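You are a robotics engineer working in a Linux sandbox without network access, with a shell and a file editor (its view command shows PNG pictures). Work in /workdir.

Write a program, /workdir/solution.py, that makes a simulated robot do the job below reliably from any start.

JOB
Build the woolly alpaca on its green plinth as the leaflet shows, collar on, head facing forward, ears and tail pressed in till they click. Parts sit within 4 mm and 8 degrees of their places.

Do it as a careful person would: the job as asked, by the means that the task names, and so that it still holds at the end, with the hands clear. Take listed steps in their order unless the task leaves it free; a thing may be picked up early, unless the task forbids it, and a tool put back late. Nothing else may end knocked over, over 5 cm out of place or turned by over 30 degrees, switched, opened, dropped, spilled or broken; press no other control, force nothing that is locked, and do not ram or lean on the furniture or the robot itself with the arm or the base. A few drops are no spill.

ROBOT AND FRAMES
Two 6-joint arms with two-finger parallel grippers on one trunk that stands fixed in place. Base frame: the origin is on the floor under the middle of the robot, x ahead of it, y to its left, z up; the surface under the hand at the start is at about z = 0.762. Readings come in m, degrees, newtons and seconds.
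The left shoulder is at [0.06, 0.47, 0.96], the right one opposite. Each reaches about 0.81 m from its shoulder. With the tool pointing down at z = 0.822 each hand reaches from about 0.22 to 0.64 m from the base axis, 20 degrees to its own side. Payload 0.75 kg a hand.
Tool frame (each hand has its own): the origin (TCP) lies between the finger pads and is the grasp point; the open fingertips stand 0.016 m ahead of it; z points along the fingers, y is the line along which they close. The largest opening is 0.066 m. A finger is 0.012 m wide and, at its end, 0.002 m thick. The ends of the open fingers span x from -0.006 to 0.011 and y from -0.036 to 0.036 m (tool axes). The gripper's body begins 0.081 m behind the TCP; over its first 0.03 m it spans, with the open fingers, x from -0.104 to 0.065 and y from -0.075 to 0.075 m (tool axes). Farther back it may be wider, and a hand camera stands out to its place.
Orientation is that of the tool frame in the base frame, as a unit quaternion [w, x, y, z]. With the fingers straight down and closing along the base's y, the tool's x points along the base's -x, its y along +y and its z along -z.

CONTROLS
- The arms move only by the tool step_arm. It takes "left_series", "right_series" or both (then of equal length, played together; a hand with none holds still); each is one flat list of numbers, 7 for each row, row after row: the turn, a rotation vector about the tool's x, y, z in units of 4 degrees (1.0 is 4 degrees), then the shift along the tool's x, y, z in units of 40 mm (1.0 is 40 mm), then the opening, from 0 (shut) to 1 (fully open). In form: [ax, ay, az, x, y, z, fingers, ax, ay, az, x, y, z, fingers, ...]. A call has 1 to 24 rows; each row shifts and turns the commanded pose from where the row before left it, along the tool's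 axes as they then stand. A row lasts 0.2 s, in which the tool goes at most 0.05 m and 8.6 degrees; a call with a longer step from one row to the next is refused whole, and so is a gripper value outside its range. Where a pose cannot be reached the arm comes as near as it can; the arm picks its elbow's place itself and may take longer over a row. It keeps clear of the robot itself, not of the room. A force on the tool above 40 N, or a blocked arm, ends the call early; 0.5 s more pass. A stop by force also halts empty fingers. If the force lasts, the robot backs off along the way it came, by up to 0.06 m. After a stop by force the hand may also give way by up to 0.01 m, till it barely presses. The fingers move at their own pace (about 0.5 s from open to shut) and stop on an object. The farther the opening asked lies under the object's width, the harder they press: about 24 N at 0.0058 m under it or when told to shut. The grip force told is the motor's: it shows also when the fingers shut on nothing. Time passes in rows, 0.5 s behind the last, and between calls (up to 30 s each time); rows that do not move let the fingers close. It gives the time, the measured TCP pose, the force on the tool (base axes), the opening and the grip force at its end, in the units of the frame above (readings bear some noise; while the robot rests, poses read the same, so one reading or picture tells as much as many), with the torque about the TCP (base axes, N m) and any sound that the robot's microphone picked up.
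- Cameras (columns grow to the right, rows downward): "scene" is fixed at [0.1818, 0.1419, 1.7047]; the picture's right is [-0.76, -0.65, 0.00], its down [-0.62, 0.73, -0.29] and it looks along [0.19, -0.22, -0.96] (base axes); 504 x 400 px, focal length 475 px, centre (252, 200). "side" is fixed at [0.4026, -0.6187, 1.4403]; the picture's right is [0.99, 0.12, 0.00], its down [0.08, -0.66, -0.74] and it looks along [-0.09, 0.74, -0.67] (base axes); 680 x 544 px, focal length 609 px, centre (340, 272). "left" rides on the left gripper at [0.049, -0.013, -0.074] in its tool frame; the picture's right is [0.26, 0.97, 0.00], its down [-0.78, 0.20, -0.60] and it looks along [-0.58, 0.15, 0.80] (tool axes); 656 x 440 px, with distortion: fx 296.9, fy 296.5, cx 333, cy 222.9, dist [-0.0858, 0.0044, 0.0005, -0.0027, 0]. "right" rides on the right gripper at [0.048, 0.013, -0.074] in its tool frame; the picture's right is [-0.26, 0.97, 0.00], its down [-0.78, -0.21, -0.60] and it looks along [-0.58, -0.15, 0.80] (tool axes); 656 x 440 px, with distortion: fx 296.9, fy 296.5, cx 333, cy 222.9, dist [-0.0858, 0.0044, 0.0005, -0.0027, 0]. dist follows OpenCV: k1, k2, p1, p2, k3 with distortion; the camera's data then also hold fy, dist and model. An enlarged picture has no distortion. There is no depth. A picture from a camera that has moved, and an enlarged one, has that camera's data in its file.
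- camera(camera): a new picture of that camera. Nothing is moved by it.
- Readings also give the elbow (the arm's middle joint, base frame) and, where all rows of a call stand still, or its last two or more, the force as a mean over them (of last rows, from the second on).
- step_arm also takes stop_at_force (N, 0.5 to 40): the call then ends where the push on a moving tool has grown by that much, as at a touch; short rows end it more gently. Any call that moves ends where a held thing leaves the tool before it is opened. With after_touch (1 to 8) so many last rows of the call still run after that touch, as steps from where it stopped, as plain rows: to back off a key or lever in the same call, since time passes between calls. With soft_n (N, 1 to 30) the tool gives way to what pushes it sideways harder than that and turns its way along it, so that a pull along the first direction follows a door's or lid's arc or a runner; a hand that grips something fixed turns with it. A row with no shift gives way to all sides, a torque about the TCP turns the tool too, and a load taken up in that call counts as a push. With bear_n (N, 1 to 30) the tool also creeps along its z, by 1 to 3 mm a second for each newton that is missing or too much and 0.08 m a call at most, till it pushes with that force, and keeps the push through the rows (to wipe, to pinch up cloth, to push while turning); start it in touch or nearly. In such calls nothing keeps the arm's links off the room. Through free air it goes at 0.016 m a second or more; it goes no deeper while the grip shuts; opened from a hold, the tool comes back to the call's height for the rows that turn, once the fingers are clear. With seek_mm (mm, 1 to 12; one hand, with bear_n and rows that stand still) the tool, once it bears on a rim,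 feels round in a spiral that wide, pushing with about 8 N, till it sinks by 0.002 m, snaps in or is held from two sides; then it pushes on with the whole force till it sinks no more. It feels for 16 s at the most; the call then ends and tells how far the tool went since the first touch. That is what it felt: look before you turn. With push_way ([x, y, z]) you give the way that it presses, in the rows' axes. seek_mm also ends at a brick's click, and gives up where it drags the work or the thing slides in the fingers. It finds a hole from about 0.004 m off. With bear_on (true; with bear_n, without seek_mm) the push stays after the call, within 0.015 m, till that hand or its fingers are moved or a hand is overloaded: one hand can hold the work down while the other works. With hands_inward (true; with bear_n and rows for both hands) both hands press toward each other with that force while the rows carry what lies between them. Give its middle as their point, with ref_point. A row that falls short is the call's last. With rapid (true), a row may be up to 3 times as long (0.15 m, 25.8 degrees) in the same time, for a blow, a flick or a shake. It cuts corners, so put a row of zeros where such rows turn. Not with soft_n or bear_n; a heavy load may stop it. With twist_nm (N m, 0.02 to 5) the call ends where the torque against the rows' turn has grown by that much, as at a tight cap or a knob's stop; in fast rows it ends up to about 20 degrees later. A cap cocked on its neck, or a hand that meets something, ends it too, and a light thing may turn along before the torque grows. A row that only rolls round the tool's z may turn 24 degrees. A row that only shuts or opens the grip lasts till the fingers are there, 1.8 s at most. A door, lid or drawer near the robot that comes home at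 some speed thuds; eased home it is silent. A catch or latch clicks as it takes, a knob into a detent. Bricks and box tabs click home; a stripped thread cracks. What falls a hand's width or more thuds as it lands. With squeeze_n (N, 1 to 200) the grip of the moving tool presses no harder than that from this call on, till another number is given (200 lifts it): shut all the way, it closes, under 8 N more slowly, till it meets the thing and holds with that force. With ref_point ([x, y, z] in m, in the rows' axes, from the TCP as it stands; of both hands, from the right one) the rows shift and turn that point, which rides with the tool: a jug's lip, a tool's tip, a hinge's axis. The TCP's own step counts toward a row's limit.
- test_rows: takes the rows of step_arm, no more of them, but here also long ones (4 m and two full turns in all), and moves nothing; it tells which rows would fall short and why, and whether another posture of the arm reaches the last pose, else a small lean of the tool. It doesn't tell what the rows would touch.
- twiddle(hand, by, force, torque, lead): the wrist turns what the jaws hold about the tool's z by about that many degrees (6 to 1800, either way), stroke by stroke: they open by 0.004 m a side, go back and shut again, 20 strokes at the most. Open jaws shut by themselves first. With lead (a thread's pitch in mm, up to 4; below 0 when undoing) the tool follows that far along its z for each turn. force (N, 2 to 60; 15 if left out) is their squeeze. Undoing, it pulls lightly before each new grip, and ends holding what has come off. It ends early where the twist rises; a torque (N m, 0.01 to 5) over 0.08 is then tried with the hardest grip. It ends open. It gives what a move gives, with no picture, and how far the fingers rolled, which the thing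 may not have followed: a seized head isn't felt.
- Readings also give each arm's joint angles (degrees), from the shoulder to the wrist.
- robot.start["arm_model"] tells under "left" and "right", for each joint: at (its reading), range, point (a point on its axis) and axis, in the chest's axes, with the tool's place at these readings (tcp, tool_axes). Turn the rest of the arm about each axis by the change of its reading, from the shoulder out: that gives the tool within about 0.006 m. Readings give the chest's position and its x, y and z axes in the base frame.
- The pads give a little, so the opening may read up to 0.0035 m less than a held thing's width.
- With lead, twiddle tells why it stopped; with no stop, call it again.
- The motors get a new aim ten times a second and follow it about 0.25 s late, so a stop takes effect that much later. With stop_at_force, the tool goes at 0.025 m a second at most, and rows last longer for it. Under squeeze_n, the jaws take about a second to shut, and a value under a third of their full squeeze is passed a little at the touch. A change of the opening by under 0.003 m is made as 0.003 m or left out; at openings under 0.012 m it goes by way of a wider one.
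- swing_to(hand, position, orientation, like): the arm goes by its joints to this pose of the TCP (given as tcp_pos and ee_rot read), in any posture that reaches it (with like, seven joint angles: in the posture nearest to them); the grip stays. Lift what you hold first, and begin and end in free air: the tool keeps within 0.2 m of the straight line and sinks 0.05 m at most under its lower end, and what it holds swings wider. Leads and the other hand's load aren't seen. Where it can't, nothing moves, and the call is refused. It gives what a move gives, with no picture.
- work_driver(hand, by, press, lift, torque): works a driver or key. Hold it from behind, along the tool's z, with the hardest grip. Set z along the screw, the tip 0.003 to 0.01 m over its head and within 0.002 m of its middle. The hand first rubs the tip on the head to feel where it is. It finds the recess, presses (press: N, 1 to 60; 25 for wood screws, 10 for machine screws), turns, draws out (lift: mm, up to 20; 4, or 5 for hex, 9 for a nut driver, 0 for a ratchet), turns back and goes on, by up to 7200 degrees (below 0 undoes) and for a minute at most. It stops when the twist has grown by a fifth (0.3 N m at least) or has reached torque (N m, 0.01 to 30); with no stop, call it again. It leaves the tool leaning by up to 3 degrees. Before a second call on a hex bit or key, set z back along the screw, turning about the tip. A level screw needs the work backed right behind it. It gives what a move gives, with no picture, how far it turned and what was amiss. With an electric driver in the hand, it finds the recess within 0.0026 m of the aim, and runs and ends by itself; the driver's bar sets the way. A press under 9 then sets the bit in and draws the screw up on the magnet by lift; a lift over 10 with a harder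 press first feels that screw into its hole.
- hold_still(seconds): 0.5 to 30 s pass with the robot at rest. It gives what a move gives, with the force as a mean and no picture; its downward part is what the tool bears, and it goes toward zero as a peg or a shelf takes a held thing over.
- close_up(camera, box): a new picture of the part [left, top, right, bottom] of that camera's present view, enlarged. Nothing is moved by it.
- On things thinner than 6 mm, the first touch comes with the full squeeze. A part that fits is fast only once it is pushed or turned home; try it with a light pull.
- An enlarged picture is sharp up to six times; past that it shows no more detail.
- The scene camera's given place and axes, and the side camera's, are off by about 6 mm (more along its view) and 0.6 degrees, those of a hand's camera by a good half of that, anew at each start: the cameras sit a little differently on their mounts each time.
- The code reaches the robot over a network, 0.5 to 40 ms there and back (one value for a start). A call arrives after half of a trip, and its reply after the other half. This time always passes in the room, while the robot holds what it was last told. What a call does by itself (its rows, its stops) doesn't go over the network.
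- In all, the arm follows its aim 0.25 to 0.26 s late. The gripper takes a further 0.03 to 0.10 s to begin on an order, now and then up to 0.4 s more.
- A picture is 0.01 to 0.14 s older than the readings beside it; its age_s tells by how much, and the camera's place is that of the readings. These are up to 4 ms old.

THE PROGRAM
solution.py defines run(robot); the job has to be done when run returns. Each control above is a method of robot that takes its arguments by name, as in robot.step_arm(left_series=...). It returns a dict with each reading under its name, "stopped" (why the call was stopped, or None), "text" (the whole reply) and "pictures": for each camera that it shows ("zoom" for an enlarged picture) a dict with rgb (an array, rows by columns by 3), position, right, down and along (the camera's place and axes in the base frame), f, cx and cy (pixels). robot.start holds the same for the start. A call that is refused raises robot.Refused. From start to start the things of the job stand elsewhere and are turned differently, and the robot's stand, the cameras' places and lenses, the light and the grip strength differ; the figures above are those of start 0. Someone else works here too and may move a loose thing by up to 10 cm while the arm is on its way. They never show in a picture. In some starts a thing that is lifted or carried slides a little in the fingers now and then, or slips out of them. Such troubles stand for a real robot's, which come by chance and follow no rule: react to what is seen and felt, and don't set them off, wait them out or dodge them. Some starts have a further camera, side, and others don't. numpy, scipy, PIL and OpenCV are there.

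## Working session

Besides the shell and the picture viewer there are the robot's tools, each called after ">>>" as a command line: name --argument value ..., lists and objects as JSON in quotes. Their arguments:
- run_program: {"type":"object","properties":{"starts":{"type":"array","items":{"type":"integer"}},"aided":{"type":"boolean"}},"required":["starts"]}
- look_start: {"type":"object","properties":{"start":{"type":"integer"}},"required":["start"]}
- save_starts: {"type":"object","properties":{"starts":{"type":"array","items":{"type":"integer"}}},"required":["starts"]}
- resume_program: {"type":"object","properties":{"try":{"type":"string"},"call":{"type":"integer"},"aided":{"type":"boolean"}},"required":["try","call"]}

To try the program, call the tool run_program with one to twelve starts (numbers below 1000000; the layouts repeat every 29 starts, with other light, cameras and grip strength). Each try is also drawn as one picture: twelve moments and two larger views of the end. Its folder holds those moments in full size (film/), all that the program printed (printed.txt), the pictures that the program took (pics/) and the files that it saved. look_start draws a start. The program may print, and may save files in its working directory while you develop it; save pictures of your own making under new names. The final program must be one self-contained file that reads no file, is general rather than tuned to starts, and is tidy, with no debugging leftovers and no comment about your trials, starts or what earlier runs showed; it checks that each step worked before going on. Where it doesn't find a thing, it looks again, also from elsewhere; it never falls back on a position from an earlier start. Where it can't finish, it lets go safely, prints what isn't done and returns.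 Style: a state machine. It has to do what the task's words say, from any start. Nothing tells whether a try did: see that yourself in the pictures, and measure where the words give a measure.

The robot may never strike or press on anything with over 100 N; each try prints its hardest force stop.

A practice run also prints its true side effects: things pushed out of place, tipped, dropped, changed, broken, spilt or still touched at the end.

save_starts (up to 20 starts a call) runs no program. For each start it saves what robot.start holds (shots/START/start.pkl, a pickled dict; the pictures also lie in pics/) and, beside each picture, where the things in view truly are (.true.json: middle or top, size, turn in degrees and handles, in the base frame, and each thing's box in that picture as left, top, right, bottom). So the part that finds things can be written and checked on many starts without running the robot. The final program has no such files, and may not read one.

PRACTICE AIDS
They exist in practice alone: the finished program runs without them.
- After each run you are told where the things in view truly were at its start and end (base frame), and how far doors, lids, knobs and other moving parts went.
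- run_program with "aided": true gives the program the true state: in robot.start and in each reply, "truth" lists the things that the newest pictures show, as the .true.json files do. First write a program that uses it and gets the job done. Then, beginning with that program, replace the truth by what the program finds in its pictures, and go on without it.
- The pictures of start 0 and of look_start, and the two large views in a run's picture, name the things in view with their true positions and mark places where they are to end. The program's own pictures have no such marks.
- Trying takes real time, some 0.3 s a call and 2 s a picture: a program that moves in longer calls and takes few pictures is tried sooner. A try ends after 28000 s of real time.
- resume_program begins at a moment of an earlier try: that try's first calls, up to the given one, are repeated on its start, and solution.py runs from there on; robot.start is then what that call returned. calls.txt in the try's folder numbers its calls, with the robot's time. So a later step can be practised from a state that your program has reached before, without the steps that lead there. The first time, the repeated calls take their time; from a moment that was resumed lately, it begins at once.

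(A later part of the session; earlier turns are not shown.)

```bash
    return spread((shift, shift, 0.8), (1.5, 1.5, 5), pivot) + np.outer(roll, roll)


def lift_clear(thing, solids, eye):
    """Draws a part toward the eye till its bulk lies on the solids, not in them; gives that twist."""
    largest = max(piece.radius for piece in thing.shape.pieces)
    bulk = apply(thing.world, [piece.centre + 0.7 * (corner - piece.centre) for piece in thing.shape.pieces
                               if piece.radius > 0.9 * largest for corner in piece.facets[::4, 0]])
    rises = np.outer(np.arange(0, 0.04, 0.002), unit(eye - bulk.mean(0)))
    rise = rises[np.argmax([solids.distances(bulk + rise, MM).min() > 0 for rise in rises])]
    thing.local = shifted(thing.local, rise)
    return np.concatenate([rise, np.zeros(3)])


''')
sub(F,"if t.name in FLAT and self.thing.name in SMALL]","if t.name in FLAT and self.thing.name in HANDLING]")
E
cat > src/g_senses.py <<'E'


# ----------------------------------------------------------------------------------------------
# The workplace: what stands where, how to look at it, and how to get about in it
# ----------------------------------------------------------------------------------------------

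PARKED = np.radians([-11.7, -40.7, 120.0, 0.0, 100.2, -11.7])
FOUND, SURE = 0.5, 0.78
ENLARGED = 4
KIT = ("plinth", "body", "leg rack", "parts rack", "head", "leaflet", "collar", "neck", "tail", "ear", "ear")


def middle(thing):
    return apply(thing.world, (thing.shape.corners.min(0) + thing.shape.corners.max(0)) / 2)


def zoom_box(lens, size, camera, points, most):
    """The part of a camera's picture that holds the points, enlarged at most so many times."""
    pixels, depth = project(lens, camera.world, points)
    size = np.array(size, float)
    pixels = np.clip(pixels[depth > 0.02], 0, size) if (depth > 0.02).any() else np.array([(0, 0), size])
    low, high = pixels.min(0), pixels.max(0)
    half = size / 2 * np.clip(((high - low) / size).max(), 1 / most, 0.999)
    centre = np.clip((low + high) / 2, half + 0.01, size - half - 0.01)
    return [float(v) for v in (*(centre - half), *(centre + half))]


def ball(centre, radius):
    return centre + radius * np.vstack([np.eye(3), -np.eye(3)])


def jolt(thing):
    """By how much a thing may have been displaced unseen."""
    pivot = thing.local[:3, :3] @ hub(thing)
    if thing.parent is None:
        return rest_doubt(thing, 4)
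    if thing.parent.name == "tool":
        return spread((3.5, 0.3, 3.5), 14 if thing.name == "tail" else (3, 11, 3), pivot)
    return spread((1, 1, 4), 4)


class Workplace:
    """The things on the table and the two arms, as far as the pictures have shown them."""

    def __init__(self, robot):
        self.robot, self.belief, self.random = robot, Belief(), np.random.default_rng(0)
        self.arms = [Arm(robot, hand, self.belief) for hand in HANDS]
        picture = robot.start["pictures"]["scene"]
        self.lens, self.size = {k: v for k, v in picture.items() if k != "rgb"}, picture["rgb"].shape[1::-1]
        self.overhead = Frame("scene", camera_pose(picture))
        self.belief.restart(self.overhead, spread(9, 0.7))
        self.kit, self.clutter = [Frame(name, shape=SHAPES[name]) for name in KIT], []
        for hole in RACK_HOLES:
            self.kit.append(Frame("leg", pose(p=np.array(hole) * MM), self.named("leg rack")[0], SHAPES["leg"]))
            self.belief.restart(self.kit[-1], spread((0.3, 0.3, 0.1), 0.6))
        self.lost, self.mirages, self.calibrated = set(self.kit), [], False

    @property
    def things(self):
        return [t for t in self.kit if t not in self.lost] + self.clutter

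    def named(self, name):
        return [t for t in self.kit if t.name == name]

    def family(self, thing):
        """The thing and all that it carries."""
        return [thing] + [t for t in self.kit if thing in t.chain()[1:]]

    def other(self, arm):
        return self.arms[arm is self.arms[0]]

    def blockers(self):
        return self.things + [limb for arm in self.arms for limb in arm.limbs]

    def obstacles(self, arm):
        return Solids([t for t in self.things if t is not arm.held] + self.other(arm).limbs + [STAND])

    def lose(self, thing):
        thing.hang_on(None)
        self.lost |= set(self.family(thing))

    # Pictures

    def snap(self, arm, points, most=4.0):
        """A picture of the points from the arm's camera."""
        box = zoom_box(arm.lens, arm.size, arm.camera, points, most)
        picture = self.robot.close_up(camera=arm.hand, box=box)["pictures"]["zoom"]
        arm.read_picture(picture)
        return Shot(picture, arm.camera)

    def survey_shot(self):
        """The whole work area from overhead, pieced together from enlarged pictures of one exposure."""
        whole = self.robot.camera(camera="scene")["pictures"]["scene"]["rgb"]
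        tile = np.array(self.size) // ENLARGED
        area = [(x, y, TABLE_Z) for x in np.linspace(*AREA[:, 0], 12) for y in np.linspace(*AREA[:, 1], 16)]
        cells = np.clip(project(self.lens, self.overhead.world, area)[0] // tile, 0, ENLARGED - 1).astype(int)
        rgb = cv2.resize(whole, None, fx=ENLARGED, fy=ENLARGED, interpolation=cv2.INTER_CUBIC)
        for cell in np.unique(cells, axis=0):
            box = [int(v) for v in (*(cell * tile), *((cell + 1) * tile))]
            picture = self.robot.close_up(camera="scene", box=box)["pictures"]["zoom"]
            left, top = cell * self.size
            patch = rgb[top:top + self.size[1], left:left + self.size[0]]
            gain = cv2.blur(patch + np.float32(2), (61, 61)) / cv2.blur(picture["rgb"] + np.float32(2), (61, 61))
            patch[:] = np.clip(picture["rgb"] * gain, 0, 255)
        return Shot(dict(picture, rgb=rgb, cx=picture["cx"] + left, cy=picture["cy"] + top), self.overhead)

    # Keeping track of known things

    def refit(self, shots, thing, score):
        """Fits the thing afresh from guesses all around, as if it had been jolted; leaves it there if that is better."""
        covariance, family = self.belief.covariance.copy(), [t for t in self.family(thing) if t not in self.lost]
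        self.belief.loosen(thing, jolt(thing))
        fit = Fit(self.belief, shots, family, self.blockers(), [thing])
        best = score + 0.05, None
        for k in range(14):
            fit.jump(self.random.multivariate_normal(np.zeros(6), fit.prior * (k > 0), method="eigh"))
            if k % 2 == 0:
                fit.lock_on(40)
            best = max(best, (fit.run(6).agreement() - 0.004 * fit.strain(), fit.change), key=lambda pair: pair[0])
            if best[0] > SURE + 0.04:
                break
        if best[1] is None:
            self.belief.covariance = covariance
            fit.undo()
        else:
            fit.jump(best[1])

    def study(self, shots, targets=()):
        """Corrects the belief by the shots. Gives, for each thing that they show enough of, how well it matched."""
        blockers, scores = self.blockers(), {}
        things = [t for t in self.things if t.name not in ("leaflet", "clutter")
                  and any(s.shows(apply(t.world, t.shape.cloud(20))).any() for s in shots)]
        for attempt in range(4):
            if not things:
                break
            fit = Fit(self.belief, shots, things, blockers).run()
            scores.update({t: fit.agreement(t) for t in things if fit.seen(t) >= 16})
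            doubtful = [t for t in targets if t in things and scores.get(t, 1) < SURE]
            wrong = [t for t in things if scores.get(t, 1) < FOUND - 0.05]
            if doubtful and attempt == 0:
                fit.undo()
                for target in doubtful:
                    self.refit(shots, target, scores[target])
            elif wrong:
                fit.undo()
                things = [t for t in things if t not in wrong]
            else:
                fit.keep()
                break
        return scores

    # Finding lost things

    def try_place(self, shots, search, others, guess, unusual):
        """Fits the searched thing from a guess at its place; gives its score, its evidence and the open fit."""
        thing, family = search.thing, search.family
        thing.local, doubt = guess, 0
        if thing.name in HANDLING:
            rise = lift_clear(thing, Solids([t for t in others if t.name in FLAT]), shots[0].camera.world[:3, 3])
            doubt = 0.2 * np.outer(rise, rise) + spread(0, 6) * rise.any()
            unusual = unusual and not rise.any()
        self.belief.restart(thing, rest_doubt(thing, 25) + doubt)
        fit = Fit(self.belief, shots, family, others + family).run(4 if thing.name in SMALL else 8)
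        edges, tint = (float(v[0, 0]) for v in search.merits(0, Solids(others + family), 200, 3))
        score = tint * (0.6 * fit.agreement() + 0.4 * min(edges / 0.6, 1)) - 0.004 * fit.strain() - 0.1 * unusual
        return score, (score - 0.33) * fit.seen(), fit

    def locate(self, shot, thing, rests):
        """Searches the shot for a lost thing at rest. If it is there, it is taken up with its place."""
        family, last, best = self.family(thing), thing.local, (0.0, 0.0, None)
        others = [t for t in self.blockers() if t not in family]
        search = Search(shot, family, others)
        mirages = [place for name, place in self.mirages if name == thing.name and shot.camera is self.overhead]
        for guess in search.guesses(rests, 16):
            if all(norm(apply(guess[0], hub(thing)) - place) > 0.015 for place in mirages):
                score, evidence, fit = self.try_place([shot], search, others, *guess)
                fit.undo()
                best = max(best, (evidence, score, guess), key=lambda option: option[0])
        if best[1] < FOUND + 0.1 * (thing.name in ("ear", "leg")):
            thing.local = last
            return best[1]
        self.try_place([shot], search, others, *best[2])[2].keep()
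        self.lost -= set(family)
        return best[1]

    def find_lost(self, shot):
        """Searches the shot for all that is lost, the large and plain things first."""
        for thing in self.kit:
            if thing.name == "collar" and shot.camera is self.overhead and not self.calibrated:
                self.clutter = find_clutter(shot, self.things)
            if thing in self.lost and thing.parent is None:
                rests = RESTS[thing.name]
                for some in [rests] if thing.name in SMALL else [rests[:1], rests[1:]]:
                    if some and thing in self.lost:
                        self.locate(shot, thing, some)

    def take_stock(self, shot):
        """Checks every thing against a wide shot, and searches it for those that are not where they were."""
        for _ in range(2):
            scores = self.study([shot], [t for t in self.things if t.parent is None and t.name in SHAPES])
            held = [arm.held for arm in self.arms]
            gone = [t for t, score in scores.items() if score < FOUND - 0.05 and t not in held]
            for thing in gone:
                if not any(carrier in gone for carrier in thing.chain()[1:]):
                    self.lose(thing)
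            lost = set(self.lost)
            self.find_lost(shot)
            if all(len(self.family(t)) == 1 for t in lost - self.lost):
                break

    def sweep(self, wanted):
        """Looks over the table with the hands' cameras till the wanted things are found."""
        spots = [np.array([x, y, TABLE_Z]) for y in (0, -0.18, 0.18) for x in (0.3, 0.44, 0.58)]
        for spot in sorted(spots, key=lambda s: min(norm(s - middle(t)) for t in wanted)):
            for arm in sorted(self.arms, key=lambda a: norm(spot - a.origin)):
                if self.lost.isdisjoint(wanted):
                    return
                if arm.held is None and self.view(arm, spot, [(0, 68, 0, 0.27), (0, 55, 0, 0.27), (0, 45, 0, 0.3)]):
                    shot = self.snap(arm, ball(spot, 0.1), 1.8)
                    self.study([shot])
                    self.find_lost(shot)
                    break

    # Getting about

    def travel(self, arm, goal):
        """Takes the arm through free air to the readings, with the other one out of its way."""
        load = None if arm.held is None else apply(arm.held.local, arm.held.shape.cloud(8))
        path, room = find_way(arm, goal, self.obstacles(arm), load)
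        if room < 0 and self.park(self.other(arm), insist=False):
            path, room = find_way(arm, goal, self.obstacles(arm), load)
        if room < -0.012:
            raise Halted("no way through")
        arm.follow(path)

    def park(self, arm, insist=True):
        """Folds an empty arm away, out of the overhead camera's view; tells whether it moved."""
        if arm.held is not None or norm(arm.angles - PARKED) < 8 * DEG:
            return False
        path, room = find_way(arm, PARKED, self.obstacles(arm))
        if room < (-0.012 if insist else 0):
            return False
        arm.follow(path)
        return True

    def view(self, arm, target, views):
        """Goes to the first that it can of some views (swing, elevation, roll, distance); tells whether it did."""
        bearing = heading(target - arm.origin)
        for swing, elevation, roll, distance in views:
            T = viewing_pose(arm, target, bearing + swing * DEG, elevation * DEG, distance, roll * DEG)
            angles = min(arm.postures(T), key=lambda q: abs(q[3]), default=None)
            if angles is not None and clearance(arm, angles, arm.width, Solids(self.things + [STAND])) > ROOM - MM:
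                if clearance(arm, angles, arm.width, self.obstacles(arm)) < ROOM - MM:
                    self.park(self.other(arm))
                if clearance(arm, angles, arm.width, self.obstacles(arm)) > ROOM - MM:
                    self.travel(arm, angles)
                    return True
        return False

    def calibrate(self, arm):
        """Looks at the kit from several postures, which shows how the arm and its camera truly sit."""
        kit = [t for t in self.things if t.name in SHAPES and t.name != "leaflet"]
        centre = np.mean([middle(t) for t in kit if t.name in ("plinth", "body", "leg rack", "parts rack", "head")], 0)
        for view in ((0, 62, 0, 0.34), (12, 72, 65, 0.30), (-25, 42, 20, 0.29),
                     (10, 50, -30, 0.27), (-10, 76, -85, 0.29), (0, 70, -10, 0.26)):
            if not self.view(arm, centre, [view]):
                continue
            picture = self.robot.camera(camera=arm.hand)["pictures"][arm.hand]
            arm.read_picture(picture)
            shots = [Shot(picture, arm.camera)]
            fit = Fit(self.belief, shots, kit, self.blockers())
            fit.sample()
            doubt = np.mean([fit.doubt(match) for match in fit.matches] or [0])
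            if doubt > 3 and fit.lock_on(min(3 * doubt, 60)).run(6).agreement() > FOUND:
                fit.keep()
            else:
                fit.undo()
                self.study(shots)
        self.park(arm)

    def watch(self, eye, arm, postures, points):
        """Posts the idle arm where it sees the points from the side, clear of the other arm's postures."""
        focus, now, scenes = points.mean(0), arm.angles, []
        for angles in postures:
            arm.set_angles(angles)
            scenes.append(Solids([t for t in self.things if t is not arm.held] + arm.limbs + [STAND]))
        rival = heading(focus - arm.camera.world[:3, 3])
        arm.set_angles(now)
        scenes.append(self.obstacles(eye))
        best = math.inf, None
        for swing, elevation, distance in itertools.product(range(-60, 61, 20), (15, 28, 42), (0.22, 0.28)):
            T = viewing_pose(eye, focus, heading(focus - eye.origin) + swing * DEG, elevation * DEG, distance)
            cost, angles = best_posture(eye, T)
            if cost < 6:
                camera = (T @ eye.camera.local)[:3, 3]
                cost = (0.3 * cost + 3 * scenes[-2].hide(points, camera).mean() + 5 * (distance - 0.22)
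                        + abs(math.cos(heading(focus - camera) - rival)) + abs(elevation - 28) / 60
                        + 0.3 * norm(angles - eye.angles))
                if cost < best[0] and min(clearance(eye, angles, eye.width, s) for s in scenes) > 0.025:
                    best = cost, angles
        if best[1] is None:
            self.park(eye)
        elif norm(best[1] - eye.angles) > 4 * DEG:
            self.travel(eye, best[1])
        return best[1] is not None

    def free_spots(self, part, count=5):
        """Roomy places on the table, amid the kit, to set a part down at; each with a cost."""
        others = [t for t in self.things if t is not part]
        hull = cv2.convexHull(np.float32([middle(t)[:2] for t in self.things if t.name in HANDLING or t.name in FLAT]))
        spots = np.array([(x, y, TABLE_Z + 0.008) for x in np.arange(0.27, 0.56, 0.01)
                          for y in np.arange(-0.22, 0.25, 0.01)])
        radius = np.linalg.norm(part.shape.corners - hub(part), axis=1).max()
        rooms = Solids(others + [STAND]).distances(spots, radius + 0.05) - radius
        outside = np.array([max(-cv2.pointPolygonTest(hull, tuple(s[:2]), True), 0) for s in spots])
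        plinth = np.linalg.norm(spots - middle(self.named("plinth")[0]), axis=1)
        costs, found = (0.05 - rooms) * 60 + 25 * outside + 3 * plinth, []
        for k in np.argsort(costs):
            if len(found) < count and rooms[k] > 0.004 and all(norm(spots[k] - s) > 0.07 for _, s in found):
                found.append((costs[k], spots[k]))
        return found
E
python3 - <<'E'
exec(open('/workdir/dev/ed.py').read())
sub(D,'''        self.linkage.reading = angles
        self.linkage.displace''','''        self.set_angles(angles)

    def set_angles(self, angles):
        self.linkage.reading = angles
        self.linkage.displace''')
E
cat > src/h_job.py <<'E'


# ----------------------------------------------------------------------------------------------
# The job
# ----------------------------------------------------------------------------------------------

# The leaflet's steps: the part, what it goes onto, and where.
STEPS = [("leg", "plinth", LEG_HOLES), ("body", "plinth", [(0, 0, 22 + LEG_LENGTH)]), ("tail", "body", [TAIL_HOLE]),
         ("neck", "body", [NECK_HOLE]), ("collar", "body", [NECK_HOLE]), ("head", "neck", [(0, 0, NECK_LENGTH)]),
         ("ear", "head", EAR_HOLES)]
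PRESS_FORCES = (5, 9, 13, 17, 21, 25, 29, 32)
MOST_TRIES, MOST_SURVEYS, MOST_STATES = 12, 30, 900


class State(Enum):
    SURVEY = auto()
    CHOOSE = auto()
    REACH = auto()
    GRASP = auto()
    CARRY = auto()
    ALIGN = auto()
    INSERT = auto()
    PRESS = auto()
    RELEASE = auto()
    CHECK = auto()
    RECOVER = auto()
    INSPECT = auto()
    GIVE_UP = auto()
    DONE = auto()


def seats_on(name, base, holes):
    """The seats for a kind of part. The body fits its legs either way round."""
    return [Seat(name, base, pose(rot_z(turn), np.array(hole) * MM))
            for hole in holes for turn in ((0, math.pi) if name == "body" else (0,))]


def offset_from(seat, part):
    """How far the part's leading point is from its place in the seat, and by what angle the part is askew."""
    entry = np.array(HANDLING[part.name].entry) * MM
    local = inverse(seat_pose(seat)) @ part.world
    askew = norm(rot_log(local[:3, :3])) if HANDLING[part.name].turns == 1 else angle_between(local[:3, 2], UP)
    return apply(local, entry) - entry, askew


class Job:
    """Builds the alpaca: each state is a method that gives the next one."""

    def __init__(self, robot):
        self.place = Workplace(robot)
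        self.seated, self.tries, self.surveys, self.inspections = {}, Counter(), 0, 0
        self.part = self.grasp = self.setting = self.eye = self.unfinished = None
        self.misses, self.pressed = 0, False

    @property
    def arm(self):
        return self.grasp.arm

    @property
    def holding(self):
        return self.grasp is not None and self.arm.held is not None

    def run(self):
        state = State.SURVEY
        for count in itertools.count():
            if state is State.DONE:
                return
            if count >= MOST_STATES:
                state = State.GIVE_UP
            try:
                state = getattr(self, state.name.lower())()
            except (Halted, self.place.robot.Refused):
                state = State.DONE if state is State.GIVE_UP else State.RECOVER

    # What is to be done

    def open_steps(self):
        """The steps that are not done: the kind of part, and its free seats."""
        steps = []
        for name, base, holes in STEPS:
            taken = [seat.local[:3, 3] for seat in self.seated.values() if seat.name == name]
            free = [hole for hole in holes if all(norm(np.array(hole) * MM - place) > MM for place in taken)]
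            if free:
                steps.append((name, seats_on(name, self.place.named(base)[0], free)))
        return steps

    def loose(self, name):
        return [t for t in self.place.named(name) if t not in self.seated]

    def planner(self, part):
        return Planner(part, self.place.things, self.place.arms)

    def prospect(self, seat):
        """How awkward the later steps will be once a part is in the seat."""
        things = [t for t in self.place.things if t.name not in HANDLING or t in self.seated]
        built, total = {seat.name: Frame(seat.name, seat.local, seat.base, SHAPES[seat.name])}, 0.0
        things.append(built[seat.name])
        for name, seats in self.open_steps():
            seats = [s._replace(base=built.get(s.base.name, s.base)) for s in seats
                     if name != seat.name or norm((s.local - seat.local)[:3, 3]) > MM]
            while seats:
                part = Frame(name, shape=SHAPES[name])
                planner = Planner(part, things, self.place.arms)
                costs = [min((option[0] for option in planner.suitable([s])), default=10) for s in seats]
                hardest = seats.pop(int(np.argmax(costs)))
                part.parent, part.local, built[name] = hardest.base, hardest.local, part
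                things.append(part)
                total += max(costs)
        return total

    def ranked(self, name, seats):
        """The seats, those first that leave the most room for what comes later."""
        if name == "leg":
            source = np.mean([middle(t) for t in self.loose(name)], axis=0)
            shoulder = min((arm.origin for arm in self.place.arms), key=lambda origin: norm(origin - source))
            return sorted(seats, key=lambda seat: -norm(seat_pose(seat)[:3, 3] - shoulder))
        return sorted(seats, key=self.prospect) if len(seats) > 1 else seats

    def neighbours(self, part, within):
        """The loose parts near the part, nearest first."""
        points = apply(part.world, part.shape.cloud(4))
        gaps = {t: Solids([t]).distances(points, within).min() for t in self.place.things
                if t.name in HANDLING and t is not part and t.parent is None}
        return sorted((t for t, gap in gaps.items() if gap < within), key=gaps.get)

    def burden(self, part):
        """The loose parts that lie on the part."""
        return [t for t in self.neighbours(part, 3 * MM)
                if t.name in SMALL and middle(t)[2] > max(middle(part)[2] + 3 * MM, TABLE_Z + 0.75 * t.shape.girth)]

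    def options(self, name, seats):
        """Ways to get on with a step, the best first: cost, grasp, setting and part."""
        parts = [t for t in self.loose(name) if t not in self.place.lost]
        if self.unfinished and self.unfinished[0] in parts:
            parts, seats = self.unfinished[:1], self.unfinished[1:]
        free = [t for t in parts if not self.burden(t)]
        for seat in self.ranked(name, seats):
            for limit in (7.0, 14.0):
                yield min(((*self.planner(t).direct([seat], limit), t) for t in free),
                          key=lambda option: option[0], default=(0, None))
                for part in free if self.tries[name, "moved"] < 2 * len(parts) + 1 and limit < 10 else ():
                    yield *self.planner(part).detour([seat], self.place.free_spots(part)), part
        for part in parts:
            for thing in self.burden(part) + self.neighbours(part, 0.035):
                yield *self.planner(thing).detour([], self.place.free_spots(thing)), thing

    # Looking at the work

    def look_at_part(self, radius):
        """Looks at the part from the hand that is to take it; tells whether it is there."""
        shot = self.place.snap(self.arm, ball(apply(self.part.world, self.grasp.hold.grip), radius))
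        return self.place.study([shot], [self.part]).get(self.part, 0) > FOUND + 0.1

    def look_at_work(self, seat=None):
        """Looks at the part, and at the mouth of a seat, from its hand and from the watching one."""
        place, handling = self.place, HANDLING[self.part.name]
        points, targets = [ball(p, 0.012) for p in apply(self.part.world, self.part.shape.cloud(20))], [self.part]
        if seat is not None and seat.base is not TABLE:
            points.append(ball(apply(seat_pose(seat), (handling.entry + handling.mouth * UP) * MM), 0.03))
            targets.insert(0, seat.base.chain()[-1])
        if self.holding:
            place.belief.loosen(self.part, 0.04 * jolt(self.part))
        shots = [place.snap(self.arm, np.vstack(points))]
        if self.eye is not None and seat is not None:
            shots.append(place.snap(self.eye, np.vstack(points), 6))
        return place.study(shots, targets)

    def seat_is_there(self, scores):
        base = self.setting.seat.base
        seen = [scores[t] for t in self.place.family(base.chain()[-1]) if t in scores and t is not self.part]
        return base is TABLE or (bool(seen) and scores.get(base, max(seen)) > FOUND)

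    def hold(self):
        """The present hold, as the pictures have shown it."""
        return self.grasp.hold._replace(pose=inverse(self.part.local))

    def aim(self, height):
        """The tool's goal, and its leading point, for the part that high above its seat."""
        goal = shifted(seat_pose(self.setting.seat, self.setting.turn), height * UP) @ inverse(self.part.local)
        entry = self.grasp.hold.grip if self.setting.seat.base is TABLE else np.array(HANDLING[self.part.name].entry) * MM
        return goal, apply(self.part.local, entry)

    def height(self):
        return -self.arm.miss(*self.aim(0.0))[2]

    def mouth(self):
        return 0.0 if self.setting.seat.base is TABLE else HANDLING[self.part.name].mouth * MM

    def slipped_out(self):
        return self.arm.width < 0.5 * self.grasp.hold.width * MM

    # The states

    def survey(self):
        """Finds out where everything is: from overhead, and from the hands for what that doesn't show."""
        place = self.place
        self.surveys, self.eye = self.surveys + 1, None
        if self.surveys > MOST_SURVEYS:
            return State.GIVE_UP
        if self.holding:
            place.travel(self.arm, self.grasp.hover)
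        for arm in sorted(place.arms, key=lambda a: -a.tool.world[2, 3]) * 2:
            place.park(arm)
        place.take_stock(place.survey_shot())
        if not place.calibrated and place.named("plinth")[0] not in place.lost:
            place.calibrated = True
            for arm in place.arms:
                place.calibrate(arm)
        wanted = [t for t in place.lost if t.parent is None and (t.name != "parts rack" or self.surveys == 1)
                  and self.tries[t, "sought"] < 3]
        if wanted:
            self.tries.update((t, "sought") for t in wanted)
            place.sweep(wanted)
        self.seated = {t: seat for t, seat in self.seated.items() if t.parent is seat.base}
        return State.CARRY if self.holding else State.CHOOSE

    def choose(self):
        """Picks the next part, and the way to bring it to its seat or to a better place on the table."""
        steps = self.open_steps()
        if not steps:
            return State.INSPECT
        name, seats = steps[0]
        self.tries[name, len(seats)] += 1
        if self.tries[name, len(seats)] > MOST_TRIES:
            return State.GIVE_UP
        if seats[0].base not in self.place.lost:
            for option in self.options(name, seats):
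                if option[1] is not None:
                    _, self.grasp, self.setting, self.part = option
                    self.tries[name, "moved"] += self.setting.seat.base is TABLE
                    return State.REACH
        return State.SURVEY

    def reach(self):
        """Brings the open hand over the part, and down around it."""
        place, arm, part, hold = self.place, self.arm, self.part, self.grasp.hold
        self.eye, arm.opening = None, self.grasp.opening
        if clearance(arm, self.grasp.angles, arm.opening, Solids(place.other(arm).limbs), tips=False) < 0.02:
            place.park(place.other(arm))
        place.travel(arm, self.grasp.hover)
        place.belief.loosen(part, 0.05 * jolt(part))
        if not self.look_at_part(0.06):
            place.mirages.append((part.name, apply(part.world, hub(part))))
            place.lose(part.chain()[-1] if part.parent and part.parent.name == "leg rack" else part)
            place.find_lost(place.snap(arm, ball(apply(part.world, hold.grip), 0.2)))
            return State.SURVEY if part in place.lost else State.CHOOSE
        for above in (0.012, 0.0):
            goal = part.world @ hold.pose
            angles = arm.posture_near(goal, arm.angles)
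            if angles is None or self.planner(part).try_grasp(arm, hold, angles)[1] is None:
                arm.line(0.025 * UP)
                return State.CHOOSE
            if above and not (arm.settle(shifted(goal, above * UP), FINGERTIP, 1.5 * MM) and self.look_at_part(0.04)):
                return State.RECOVER
        arm.settle(shifted(goal, 0.006 * UP), FINGERTIP, 1.2 * MM, 0.008, 4)
        there = arm.settle(goal, FINGERTIP, 1.1 * MM, 0.004, 4, push=0)
        return State.GRASP if there else State.RECOVER

    def grasp_part(self):
        """Shuts the fingers, checks that they hold the part, and lifts it clear."""
        place, arm, part, hold = self.place, self.arm, self.part, self.grasp.hold
        arm.grip(0)
        if not -5 * MM < arm.width - hold.width * MM < 3.5 * MM:
            arm.grip(self.grasp.opening)
            place.belief.loosen(part, jolt(part))
            return State.RECOVER
        carrier, arm.held, self.misses, self.pressed = part.parent, part, 0, False
        part.hang_on(arm.tool)
        part.local = shifted(part.local, (0, -apply(part.local, hold.grip)[1], 0))
        place.belief.restart(part, 0.2 * jolt(part))
        if carrier is not None:
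            place.belief.loosen(carrier.chain()[-1], 0.15 * jolt(carrier.chain()[-1]))
        if carrier is self.setting.seat.base and self.height() < self.mouth() - 4 * MM:
            return State.INSERT
        arm.rise(0.006 if carrier is None else 0.018, 0.005)
        arm.line(max(arm.pose_at(self.grasp.hover)[2, 3] - arm.tool.world[2, 3], 0.02) * UP)
        self.look_at_work()
        return State.RECOVER if self.slipped_out() else State.CARRY

    def carry(self):
        """Takes the part over its seat, with the other hand posted to watch."""
        place, arm, seat = self.place, self.arm, self.setting.seat
        planner = self.planner(self.part)
        self.setting = (planner.setting(arm, self.hold(), [seat])[1] if seat.base not in place.lost else None
                        ) or planner.put_down(arm, self.hold(), place.free_spots(self.part, 12))
        if self.setting is None:
            return State.GIVE_UP
        seat, eye, handling = self.setting.seat, place.other(arm), HANDLING[self.part.name]
        mouth = apply(seat_pose(seat), (handling.entry + (handling.mouth + 8) * UP) * MM)
        pegs = [apply(leg.world, (0, 0, 0.068)) for leg in place.named("leg")]
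        points = np.array(pegs) if seat.name == "body" else ball(mouth, 0.005)
        postures = [self.setting.angles, self.setting.hover]
        self.eye = eye if seat.base is not TABLE and place.watch(eye, arm, postures, points) else None
        if self.eye is None:
            place.park(eye)
        place.travel(arm, self.setting.hover)
        return State.ALIGN

    def align(self):
        """Lines the part up just above the mouth of its seat, by what the two cameras show."""
        arm, seat = self.arm, self.setting.seat
        for above in (0.006, 0.002) if seat.base is not TABLE else (0.004,):
            scores = self.look_at_work(seat)
            if self.slipped_out():
                return State.RECOVER
            if not self.seat_is_there(scores):
                arm.line(0.03 * UP)
                return State.SURVEY
            angles = arm.posture_near(self.aim(0.0)[0], arm.angles)
            if angles is None or norm(arm.miss(*self.aim(0.0))[3:]) > 6 * DEG and self.misses < 4:
                self.misses += 1
                arm.line(0.015 * UP)
                return State.CARRY
            arm.settle(*self.aim(self.mouth() + above), max(0.2 * above, 0.6 * MM))
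        return State.INSERT

    def insert(self):
        """Lowers the part in short, light moves. Where it stays on the rim, it is lifted and lined up anew."""
        arm, mouth, stalls = self.arm, self.mouth(), 0
        for _ in range(40):
            height = self.height()
            if height < 0.7 * MM or stalls >= (3 if height < 2 * MM or height > mouth - 4 * MM else 6):
                break
            stride = 0.0022 if height > mouth - 5 * MM else 0.004 if height < 0.02 else 0.008
            arm.nudge(*self.aim(max(height - stride, -MM)), push=0.8 * stalls)
            stalls = stalls + 1 if height - self.height() < 0.25 * min(stride, height) else 0
        if self.slipped_out():
            return State.RECOVER
        if self.height() > max(mouth - 4 * MM, 4 * MM) and self.misses < 8:
            self.misses += 1
            arm.settle(*self.aim(max(mouth, self.height()) + 4 * MM), 1.5 * MM, tries=2, push=0)
            return State.ALIGN
        return State.PRESS if self.part.name in SMALL and mouth and self.height() < mouth - 4 * MM else State.RELEASE

    def press(self):
        """Presses an ear or the tail straight down, harder and harder, till it clicks."""
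        arm, clicks = self.arm, self.arm.clicks
        for force in PRESS_FORCES:
            arm.nudge(*self.aim(self.height() - MM), push=force)
            if arm.clicks > clicks or self.height() < -5 * MM:
                break
        self.pressed = arm.clicks > clicks
        arm.nudge(*self.aim(self.height()), push=0)
        return State.RELEASE

    def release(self):
        """Opens the fingers and draws them straight up."""
        place, arm, part, seat = self.place, self.arm, self.part, self.setting.seat
        arm.grip(self.setting.opening)
        part.hang_on(None if seat.base is TABLE else seat.base)
        arm.held = None
        if seat.base is TABLE:
            part.local = seat_pose(seat, self.setting.turn)
        else:
            part.local = seat.local
            place.belief.loosen(seat.base.chain()[-1], 0.06 * jolt(seat.base.chain()[-1]))
        place.belief.restart(part, 0.3 * jolt(part))
        arm.rise(0.014, 0.007)
        arm.line(max(arm.pose_at(self.setting.hover)[2, 3] - arm.tool.world[2, 3] + 0.01, 0.025) * UP)
        return State.CHECK

    def check(self):
        """Looks whether the part sits where it should."""
        part, seat = self.part, self.setting.seat
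        self.unfinished = None
        if self.look_at_work(seat).get(part, 0) < FOUND:
            self.place.lose(part)
            return State.SURVEY
        if seat.base is not TABLE:
            offset, askew = offset_from(seat, part)
            if norm(offset) < 2.5 * MM and askew < 6 * DEG and (self.pressed or part.name not in SMALL
                                                               or self.tries[part, "pressed"] >= 2):
                self.seated[part] = seat
            else:
                self.tries[part, "pressed"] += 1
                self.unfinished = part, seat
        return State.CHOOSE

    def recover(self):
        """After a stop, a slip or a miss: gets the hand clear, and finds out how things stand."""
        self.tries["recover"] += 1
        if self.grasp is None or self.tries["recover"] > 4 * MOST_TRIES:
            return State.SURVEY if self.grasp is None else State.GIVE_UP
        arm = self.arm
        if self.holding:
            arm.grip(0)
        if self.holding and self.slipped_out():
            arm.held, arm.opening = None, self.grasp.opening
            self.place.lose(self.part)
        if arm.tool.world[2, 3] < TABLE_Z + 0.3:
            arm.rise(0.012, 0.006)
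            arm.line(0.04 * UP)
        return State.SURVEY

    def inspect(self):
        """Looks the finished alpaca over from both sides, and parks the arms."""
        place, centre = self.place, middle(self.place.named("body")[0]) + 0.02 * UP
        self.inspections += 1
        for part in self.seated:
            place.belief.loosen(part, 0.1 * jolt(part))
        views = [(swing, elevation, 0, 0.3) for elevation in (25, 40) for swing in (0, 20, -20)]
        shots = [place.snap(arm, ball(centre, 0.14)) for arm in place.arms if place.view(arm, centre, views)]
        scores = place.study(shots, place.named("plinth")) if shots else {}
        amiss = [part for part, seat in self.seated.items()
                 if scores.get(part, 1) < FOUND - 0.1 or norm(offset_from(seat, part)[0]) > 3.5 * MM]
        if amiss and self.inspections < 3:
            top = [part for part in amiss if part.name in SMALL and scores.get(part, 0) > FOUND]
            if not top:
                return State.SURVEY
            self.unfinished = top[0], self.seated.pop(top[0])
            return State.CHOOSE
        for arm in place.arms * 2:
            place.park(arm)
        if amiss:
            print("Not done: these parts may not sit right:", ", ".join(part.name for part in amiss))
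        return State.DONE

    def give_up(self):
        """Puts down what is held, parks the arms and tells what is missing."""
        print("Not done:", ", ".join(name for name, _ in self.open_steps()) or "the last inspection")
        if self.holding:
            self.place.travel(self.arm, self.grasp.hover)
            self.arm.follow([self.grasp.angles], 0.015)
            self.arm.grip(self.grasp.opening)
            self.arm.held = None
            self.place.lose(self.part)
            self.arm.follow([self.grasp.hover], 0.015)
        for arm in self.place.arms * 2:
            self.place.park(arm)
        return State.DONE


def run(robot):
    Job(robot).run()
E
python3 - <<'E'
exec(open('/workdir/dev/ed.py').read())
sub(H,"    GRASP = auto()","    TAKE = auto()");sub(H,"State.GRASP","State.TAKE",0);sub(H,"def grasp_part(","def take(")
sub(H,"middle(t)[2] > max(middle(part)[2] + 3 * MM, TABLE_Z + 0.75 * t.shape.girth)]","middle(t)[2] > max(middle(part)[2], TABLE_Z + HANDLING[t.name].width / 2 * MM) + 3 * MM]")
sub(E,'''    def detour(self, seats, spots):''','''    def put_down(self, arm, hold, spots):
        """A setting on the table for the part as it is held, in its usual rest if that can be."""
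        for roll, pitch, _ in RESTS[self.part.name]:
            seats = [Seat("table", TABLE, resting(self.part, roll, pitch, yaw * DEG, spot))
                     for _, spot in spots for yaw in range(0, 360, 30)]
            for k in range(0, len(seats), 12):
                setting = self.setting(arm, hold, seats[k:k + 12], 8)[1]
                if setting:
                    return setting
        return None

    def detour(self, seats, spots):''')
E
cat > dev/tools.py <<'E'
import pickle,time,os,copyreg,json,traceback,resource
np.set_printoptions(precision=2,suppress=True,linewidth=200)
U=np.repeat([MM,DEG],3)
class Log:
    def __init__(s,robot): s.r=robot;s.start=robot.start;s.Refused=robot.Refused;s.n=0;s.L=[];s.f=open('trace.txt','w');s.clock=0;s.truth=[]
    def __getattr__(s,n):
        def f(**k):
            try: r=getattr(s.r,n)(**k)
            except s.Refused as e: note('REFUSED',n,e);raise
            s.n+=1;s.clock=r.get('clock',s.clock)
            for p in r.get('pictures',{}).values(): p['call']=s.n
            s.L.append((n,k,{a:b for a,b in r.items() if a not in('pictures','text')}))
            if r.get('heard') or r.get('stopped'): note('REPLY',r.get('heard'),r.get('stopped'))
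            s.truth=r.get('truth',[]) or s.truth
            return r
        return f
LOG=None
def note(*a):
    print('[%d]'%LOG.n,*[('%.2f'%x if isinstance(x,float) else x) for x in a],file=LOG.f,flush=True)
def draw(shot,things,blockers):
    im=shot.rgb[:,:,::-1].copy();S=Solids(blockers)
    for t in things:
        if not len(t.shape.edges): continue
        s=edge_samples(shot,t,S,6,150)
        if not len(s.points): continue
        for a,c in zip(shot.project(apply(t.world,s.points))[0],s.cues): cv2.circle(im,tuple(int(x*16) for x in a),12,[(255,255,0),(255,0,255),(0,255,255)][c],-1,cv2.LINE_AA,4)
    return im
def snapshot(w,shots,targets):
    frames=list(dict.fromkeys([f for t in w.kit+w.blockers()+list(w.belief.slots) for f in t.chain()]));ix={f:i for i,f in enumerate(frames)}
    return dict(frames=[(f.name,ix.get(f.parent),f.local,getattr(f,'reading',None),getattr(f,'errors',None),w.belief.slots.get(f)) for f in frames],cov=w.belief.covariance.copy(),
      shots=[(s.lens,ix[s.camera],cv2.imencode('.jpg',s.rgb[:,:,::-1],[1,97,cv2.IMWRITE_JPEG_SAMPLING_FACTOR,cv2.IMWRITE_JPEG_SAMPLING_FACTOR_444])[1]) for s in shots],targets=[ix[t] for t in targets],kit=[ix[t] for t in w.kit],lost=[ix[t] for t in w.lost],
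      clutter=[t.shape.pieces[0].facets for t in w.clutter],arms=[dict(tool=ix[a.tool],camera=ix[a.camera],linkage=ix[a.linkage],shoulder=ix[a.shoulder],width=a.width,held=ix.get(a.held)) for a in w.arms],overhead=ix[w.overhead],truth=LOG.truth)
def hook(cls,name):
    def deco(f):
        g=getattr(cls,name);setattr(cls,name,lambda *a,**k: f(g,*a,**k))
    return deco
@hook(Workplace,'study')
def _(g,self,shots,targets=()):
    os.makedirs('ov',exist_ok=True);n=shots[0].lens['call'];f='ov/%04d.pkl'%n
    if not os.path.exists(f): pickle.dump(snapshot(self,shots,targets),open(f,'wb'))
    before={t:t.world for t in targets};t0=time.process_time();sc=g(self,shots,targets)
    note('study',[s.lens['call'] for s in shots],' '.join('%s%s=%.2f'%('*'*(t in targets),t.name,v) for t,v in sc.items() if t in targets or v<.55),*[(twist_between(before[t],t.world)/U).round(1) for t in targets[-2:]],'%.1fs'%(time.process_time()-t0))
    for s in shots: cv2.imwrite('ov/%04d.jpg'%s.lens['call'],draw(s,self.things,self.blockers()),[1,85])
    return sc
@hook(Workplace,'locate')
def _(g,self,shot,thing,rests):
    r=g(self,shot,thing,rests);note('locate',thing.name,len(rests),float(r),thing not in self.lost,(apply(thing.world,hub(thing))/MM).round(),'tilt %.0f'%(angle_between(thing.world[:3,2],UP)/DEG));return r
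@hook(Arm,'settle')
def _(g,self,goal,point,tolerance,*a,**k):
    n=LOG.n;m=self.miss(goal,point);r=g(self,goal,point,tolerance,*a,**k);note('settle',r,LOG.n-n,(m/U).round(1)[:3],'->',(self.miss(goal,point)/U).round(1));return r
@hook(Arm,'nudge')
def _(g,self,goal,point,push=None):
    m=self.miss(goal,point);g(self,goal,point,push)
    note('  n',push,(m/U).round(1)[:3],'->',(self.miss(goal,point)/U).round(1),'F',self.force.round(),*(['h %.1f'%(JOB.height()/MM)] if JOB.holding else []))
@hook(Arm,'grip')
def _(g,self,o): g(self,o);note('grip',o/MM,self.width/MM)
@hook(Workplace,'travel')
def _(g,self,arm,goal):
    t=time.process_time();g(self,arm,goal);note('travel',arm.hand,np.degrees(goal).round(),'err',np.degrees(arm.angles-goal).round(1),'%.1fs'%(time.process_time()-t))
for _s in State:
    if _s is not State.DONE:
        @hook(Job,_s.name.lower())
        def _(g,self,_s=_s):
            global JOB
            JOB=self;t=time.process_time();note('==',_s.name)
            try: r=g(self)
            except Halted as e: note('HALTED',e);raise
            if r is State.REACH: note('PLAN',self.part.name,self.arm.hand,'to',self.setting.seat.name,(self.setting.seat.local[:3,3]/MM).round(),'tilt %.0f open %.0f w %.0f'%(math.copysign(math.acos(-self.grasp.hold.pose[2,2])/DEG,-self.grasp.hold.pose[2,0]),self.grasp.opening/MM,self.grasp.hold.width),'%.1fs'%(time.process_time()-t))
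            if _s is State.CHECK and self.setting.seat.base is not TABLE: o,a=offset_from(self.setting.seat,self.part);note('RESULT',self.part.name,self.part in self.seated,(o/MM).round(1),a/DEG,'click',self.pressed,'misses',self.misses)
            return r
def run(robot):
    global LOG
    LOG=Log(robot);t=time.time()
    try: Job(LOG).run()
    except Exception: note('CRASH',traceback.format_exc());raise
    finally: pickle.dump(LOG.L,open('log.pkl','wb'));note('END wall',time.time()-t,'cpu',time.process_time(),'clock',LOG.clock,'MB',resource.getrusage(0).ru_maxrss//1000)
E
python3 build.py tools; python3 -m pyflakes dev/lib.py 2>&1 | head
```

```text
python3.13: No module named pyflakes
```

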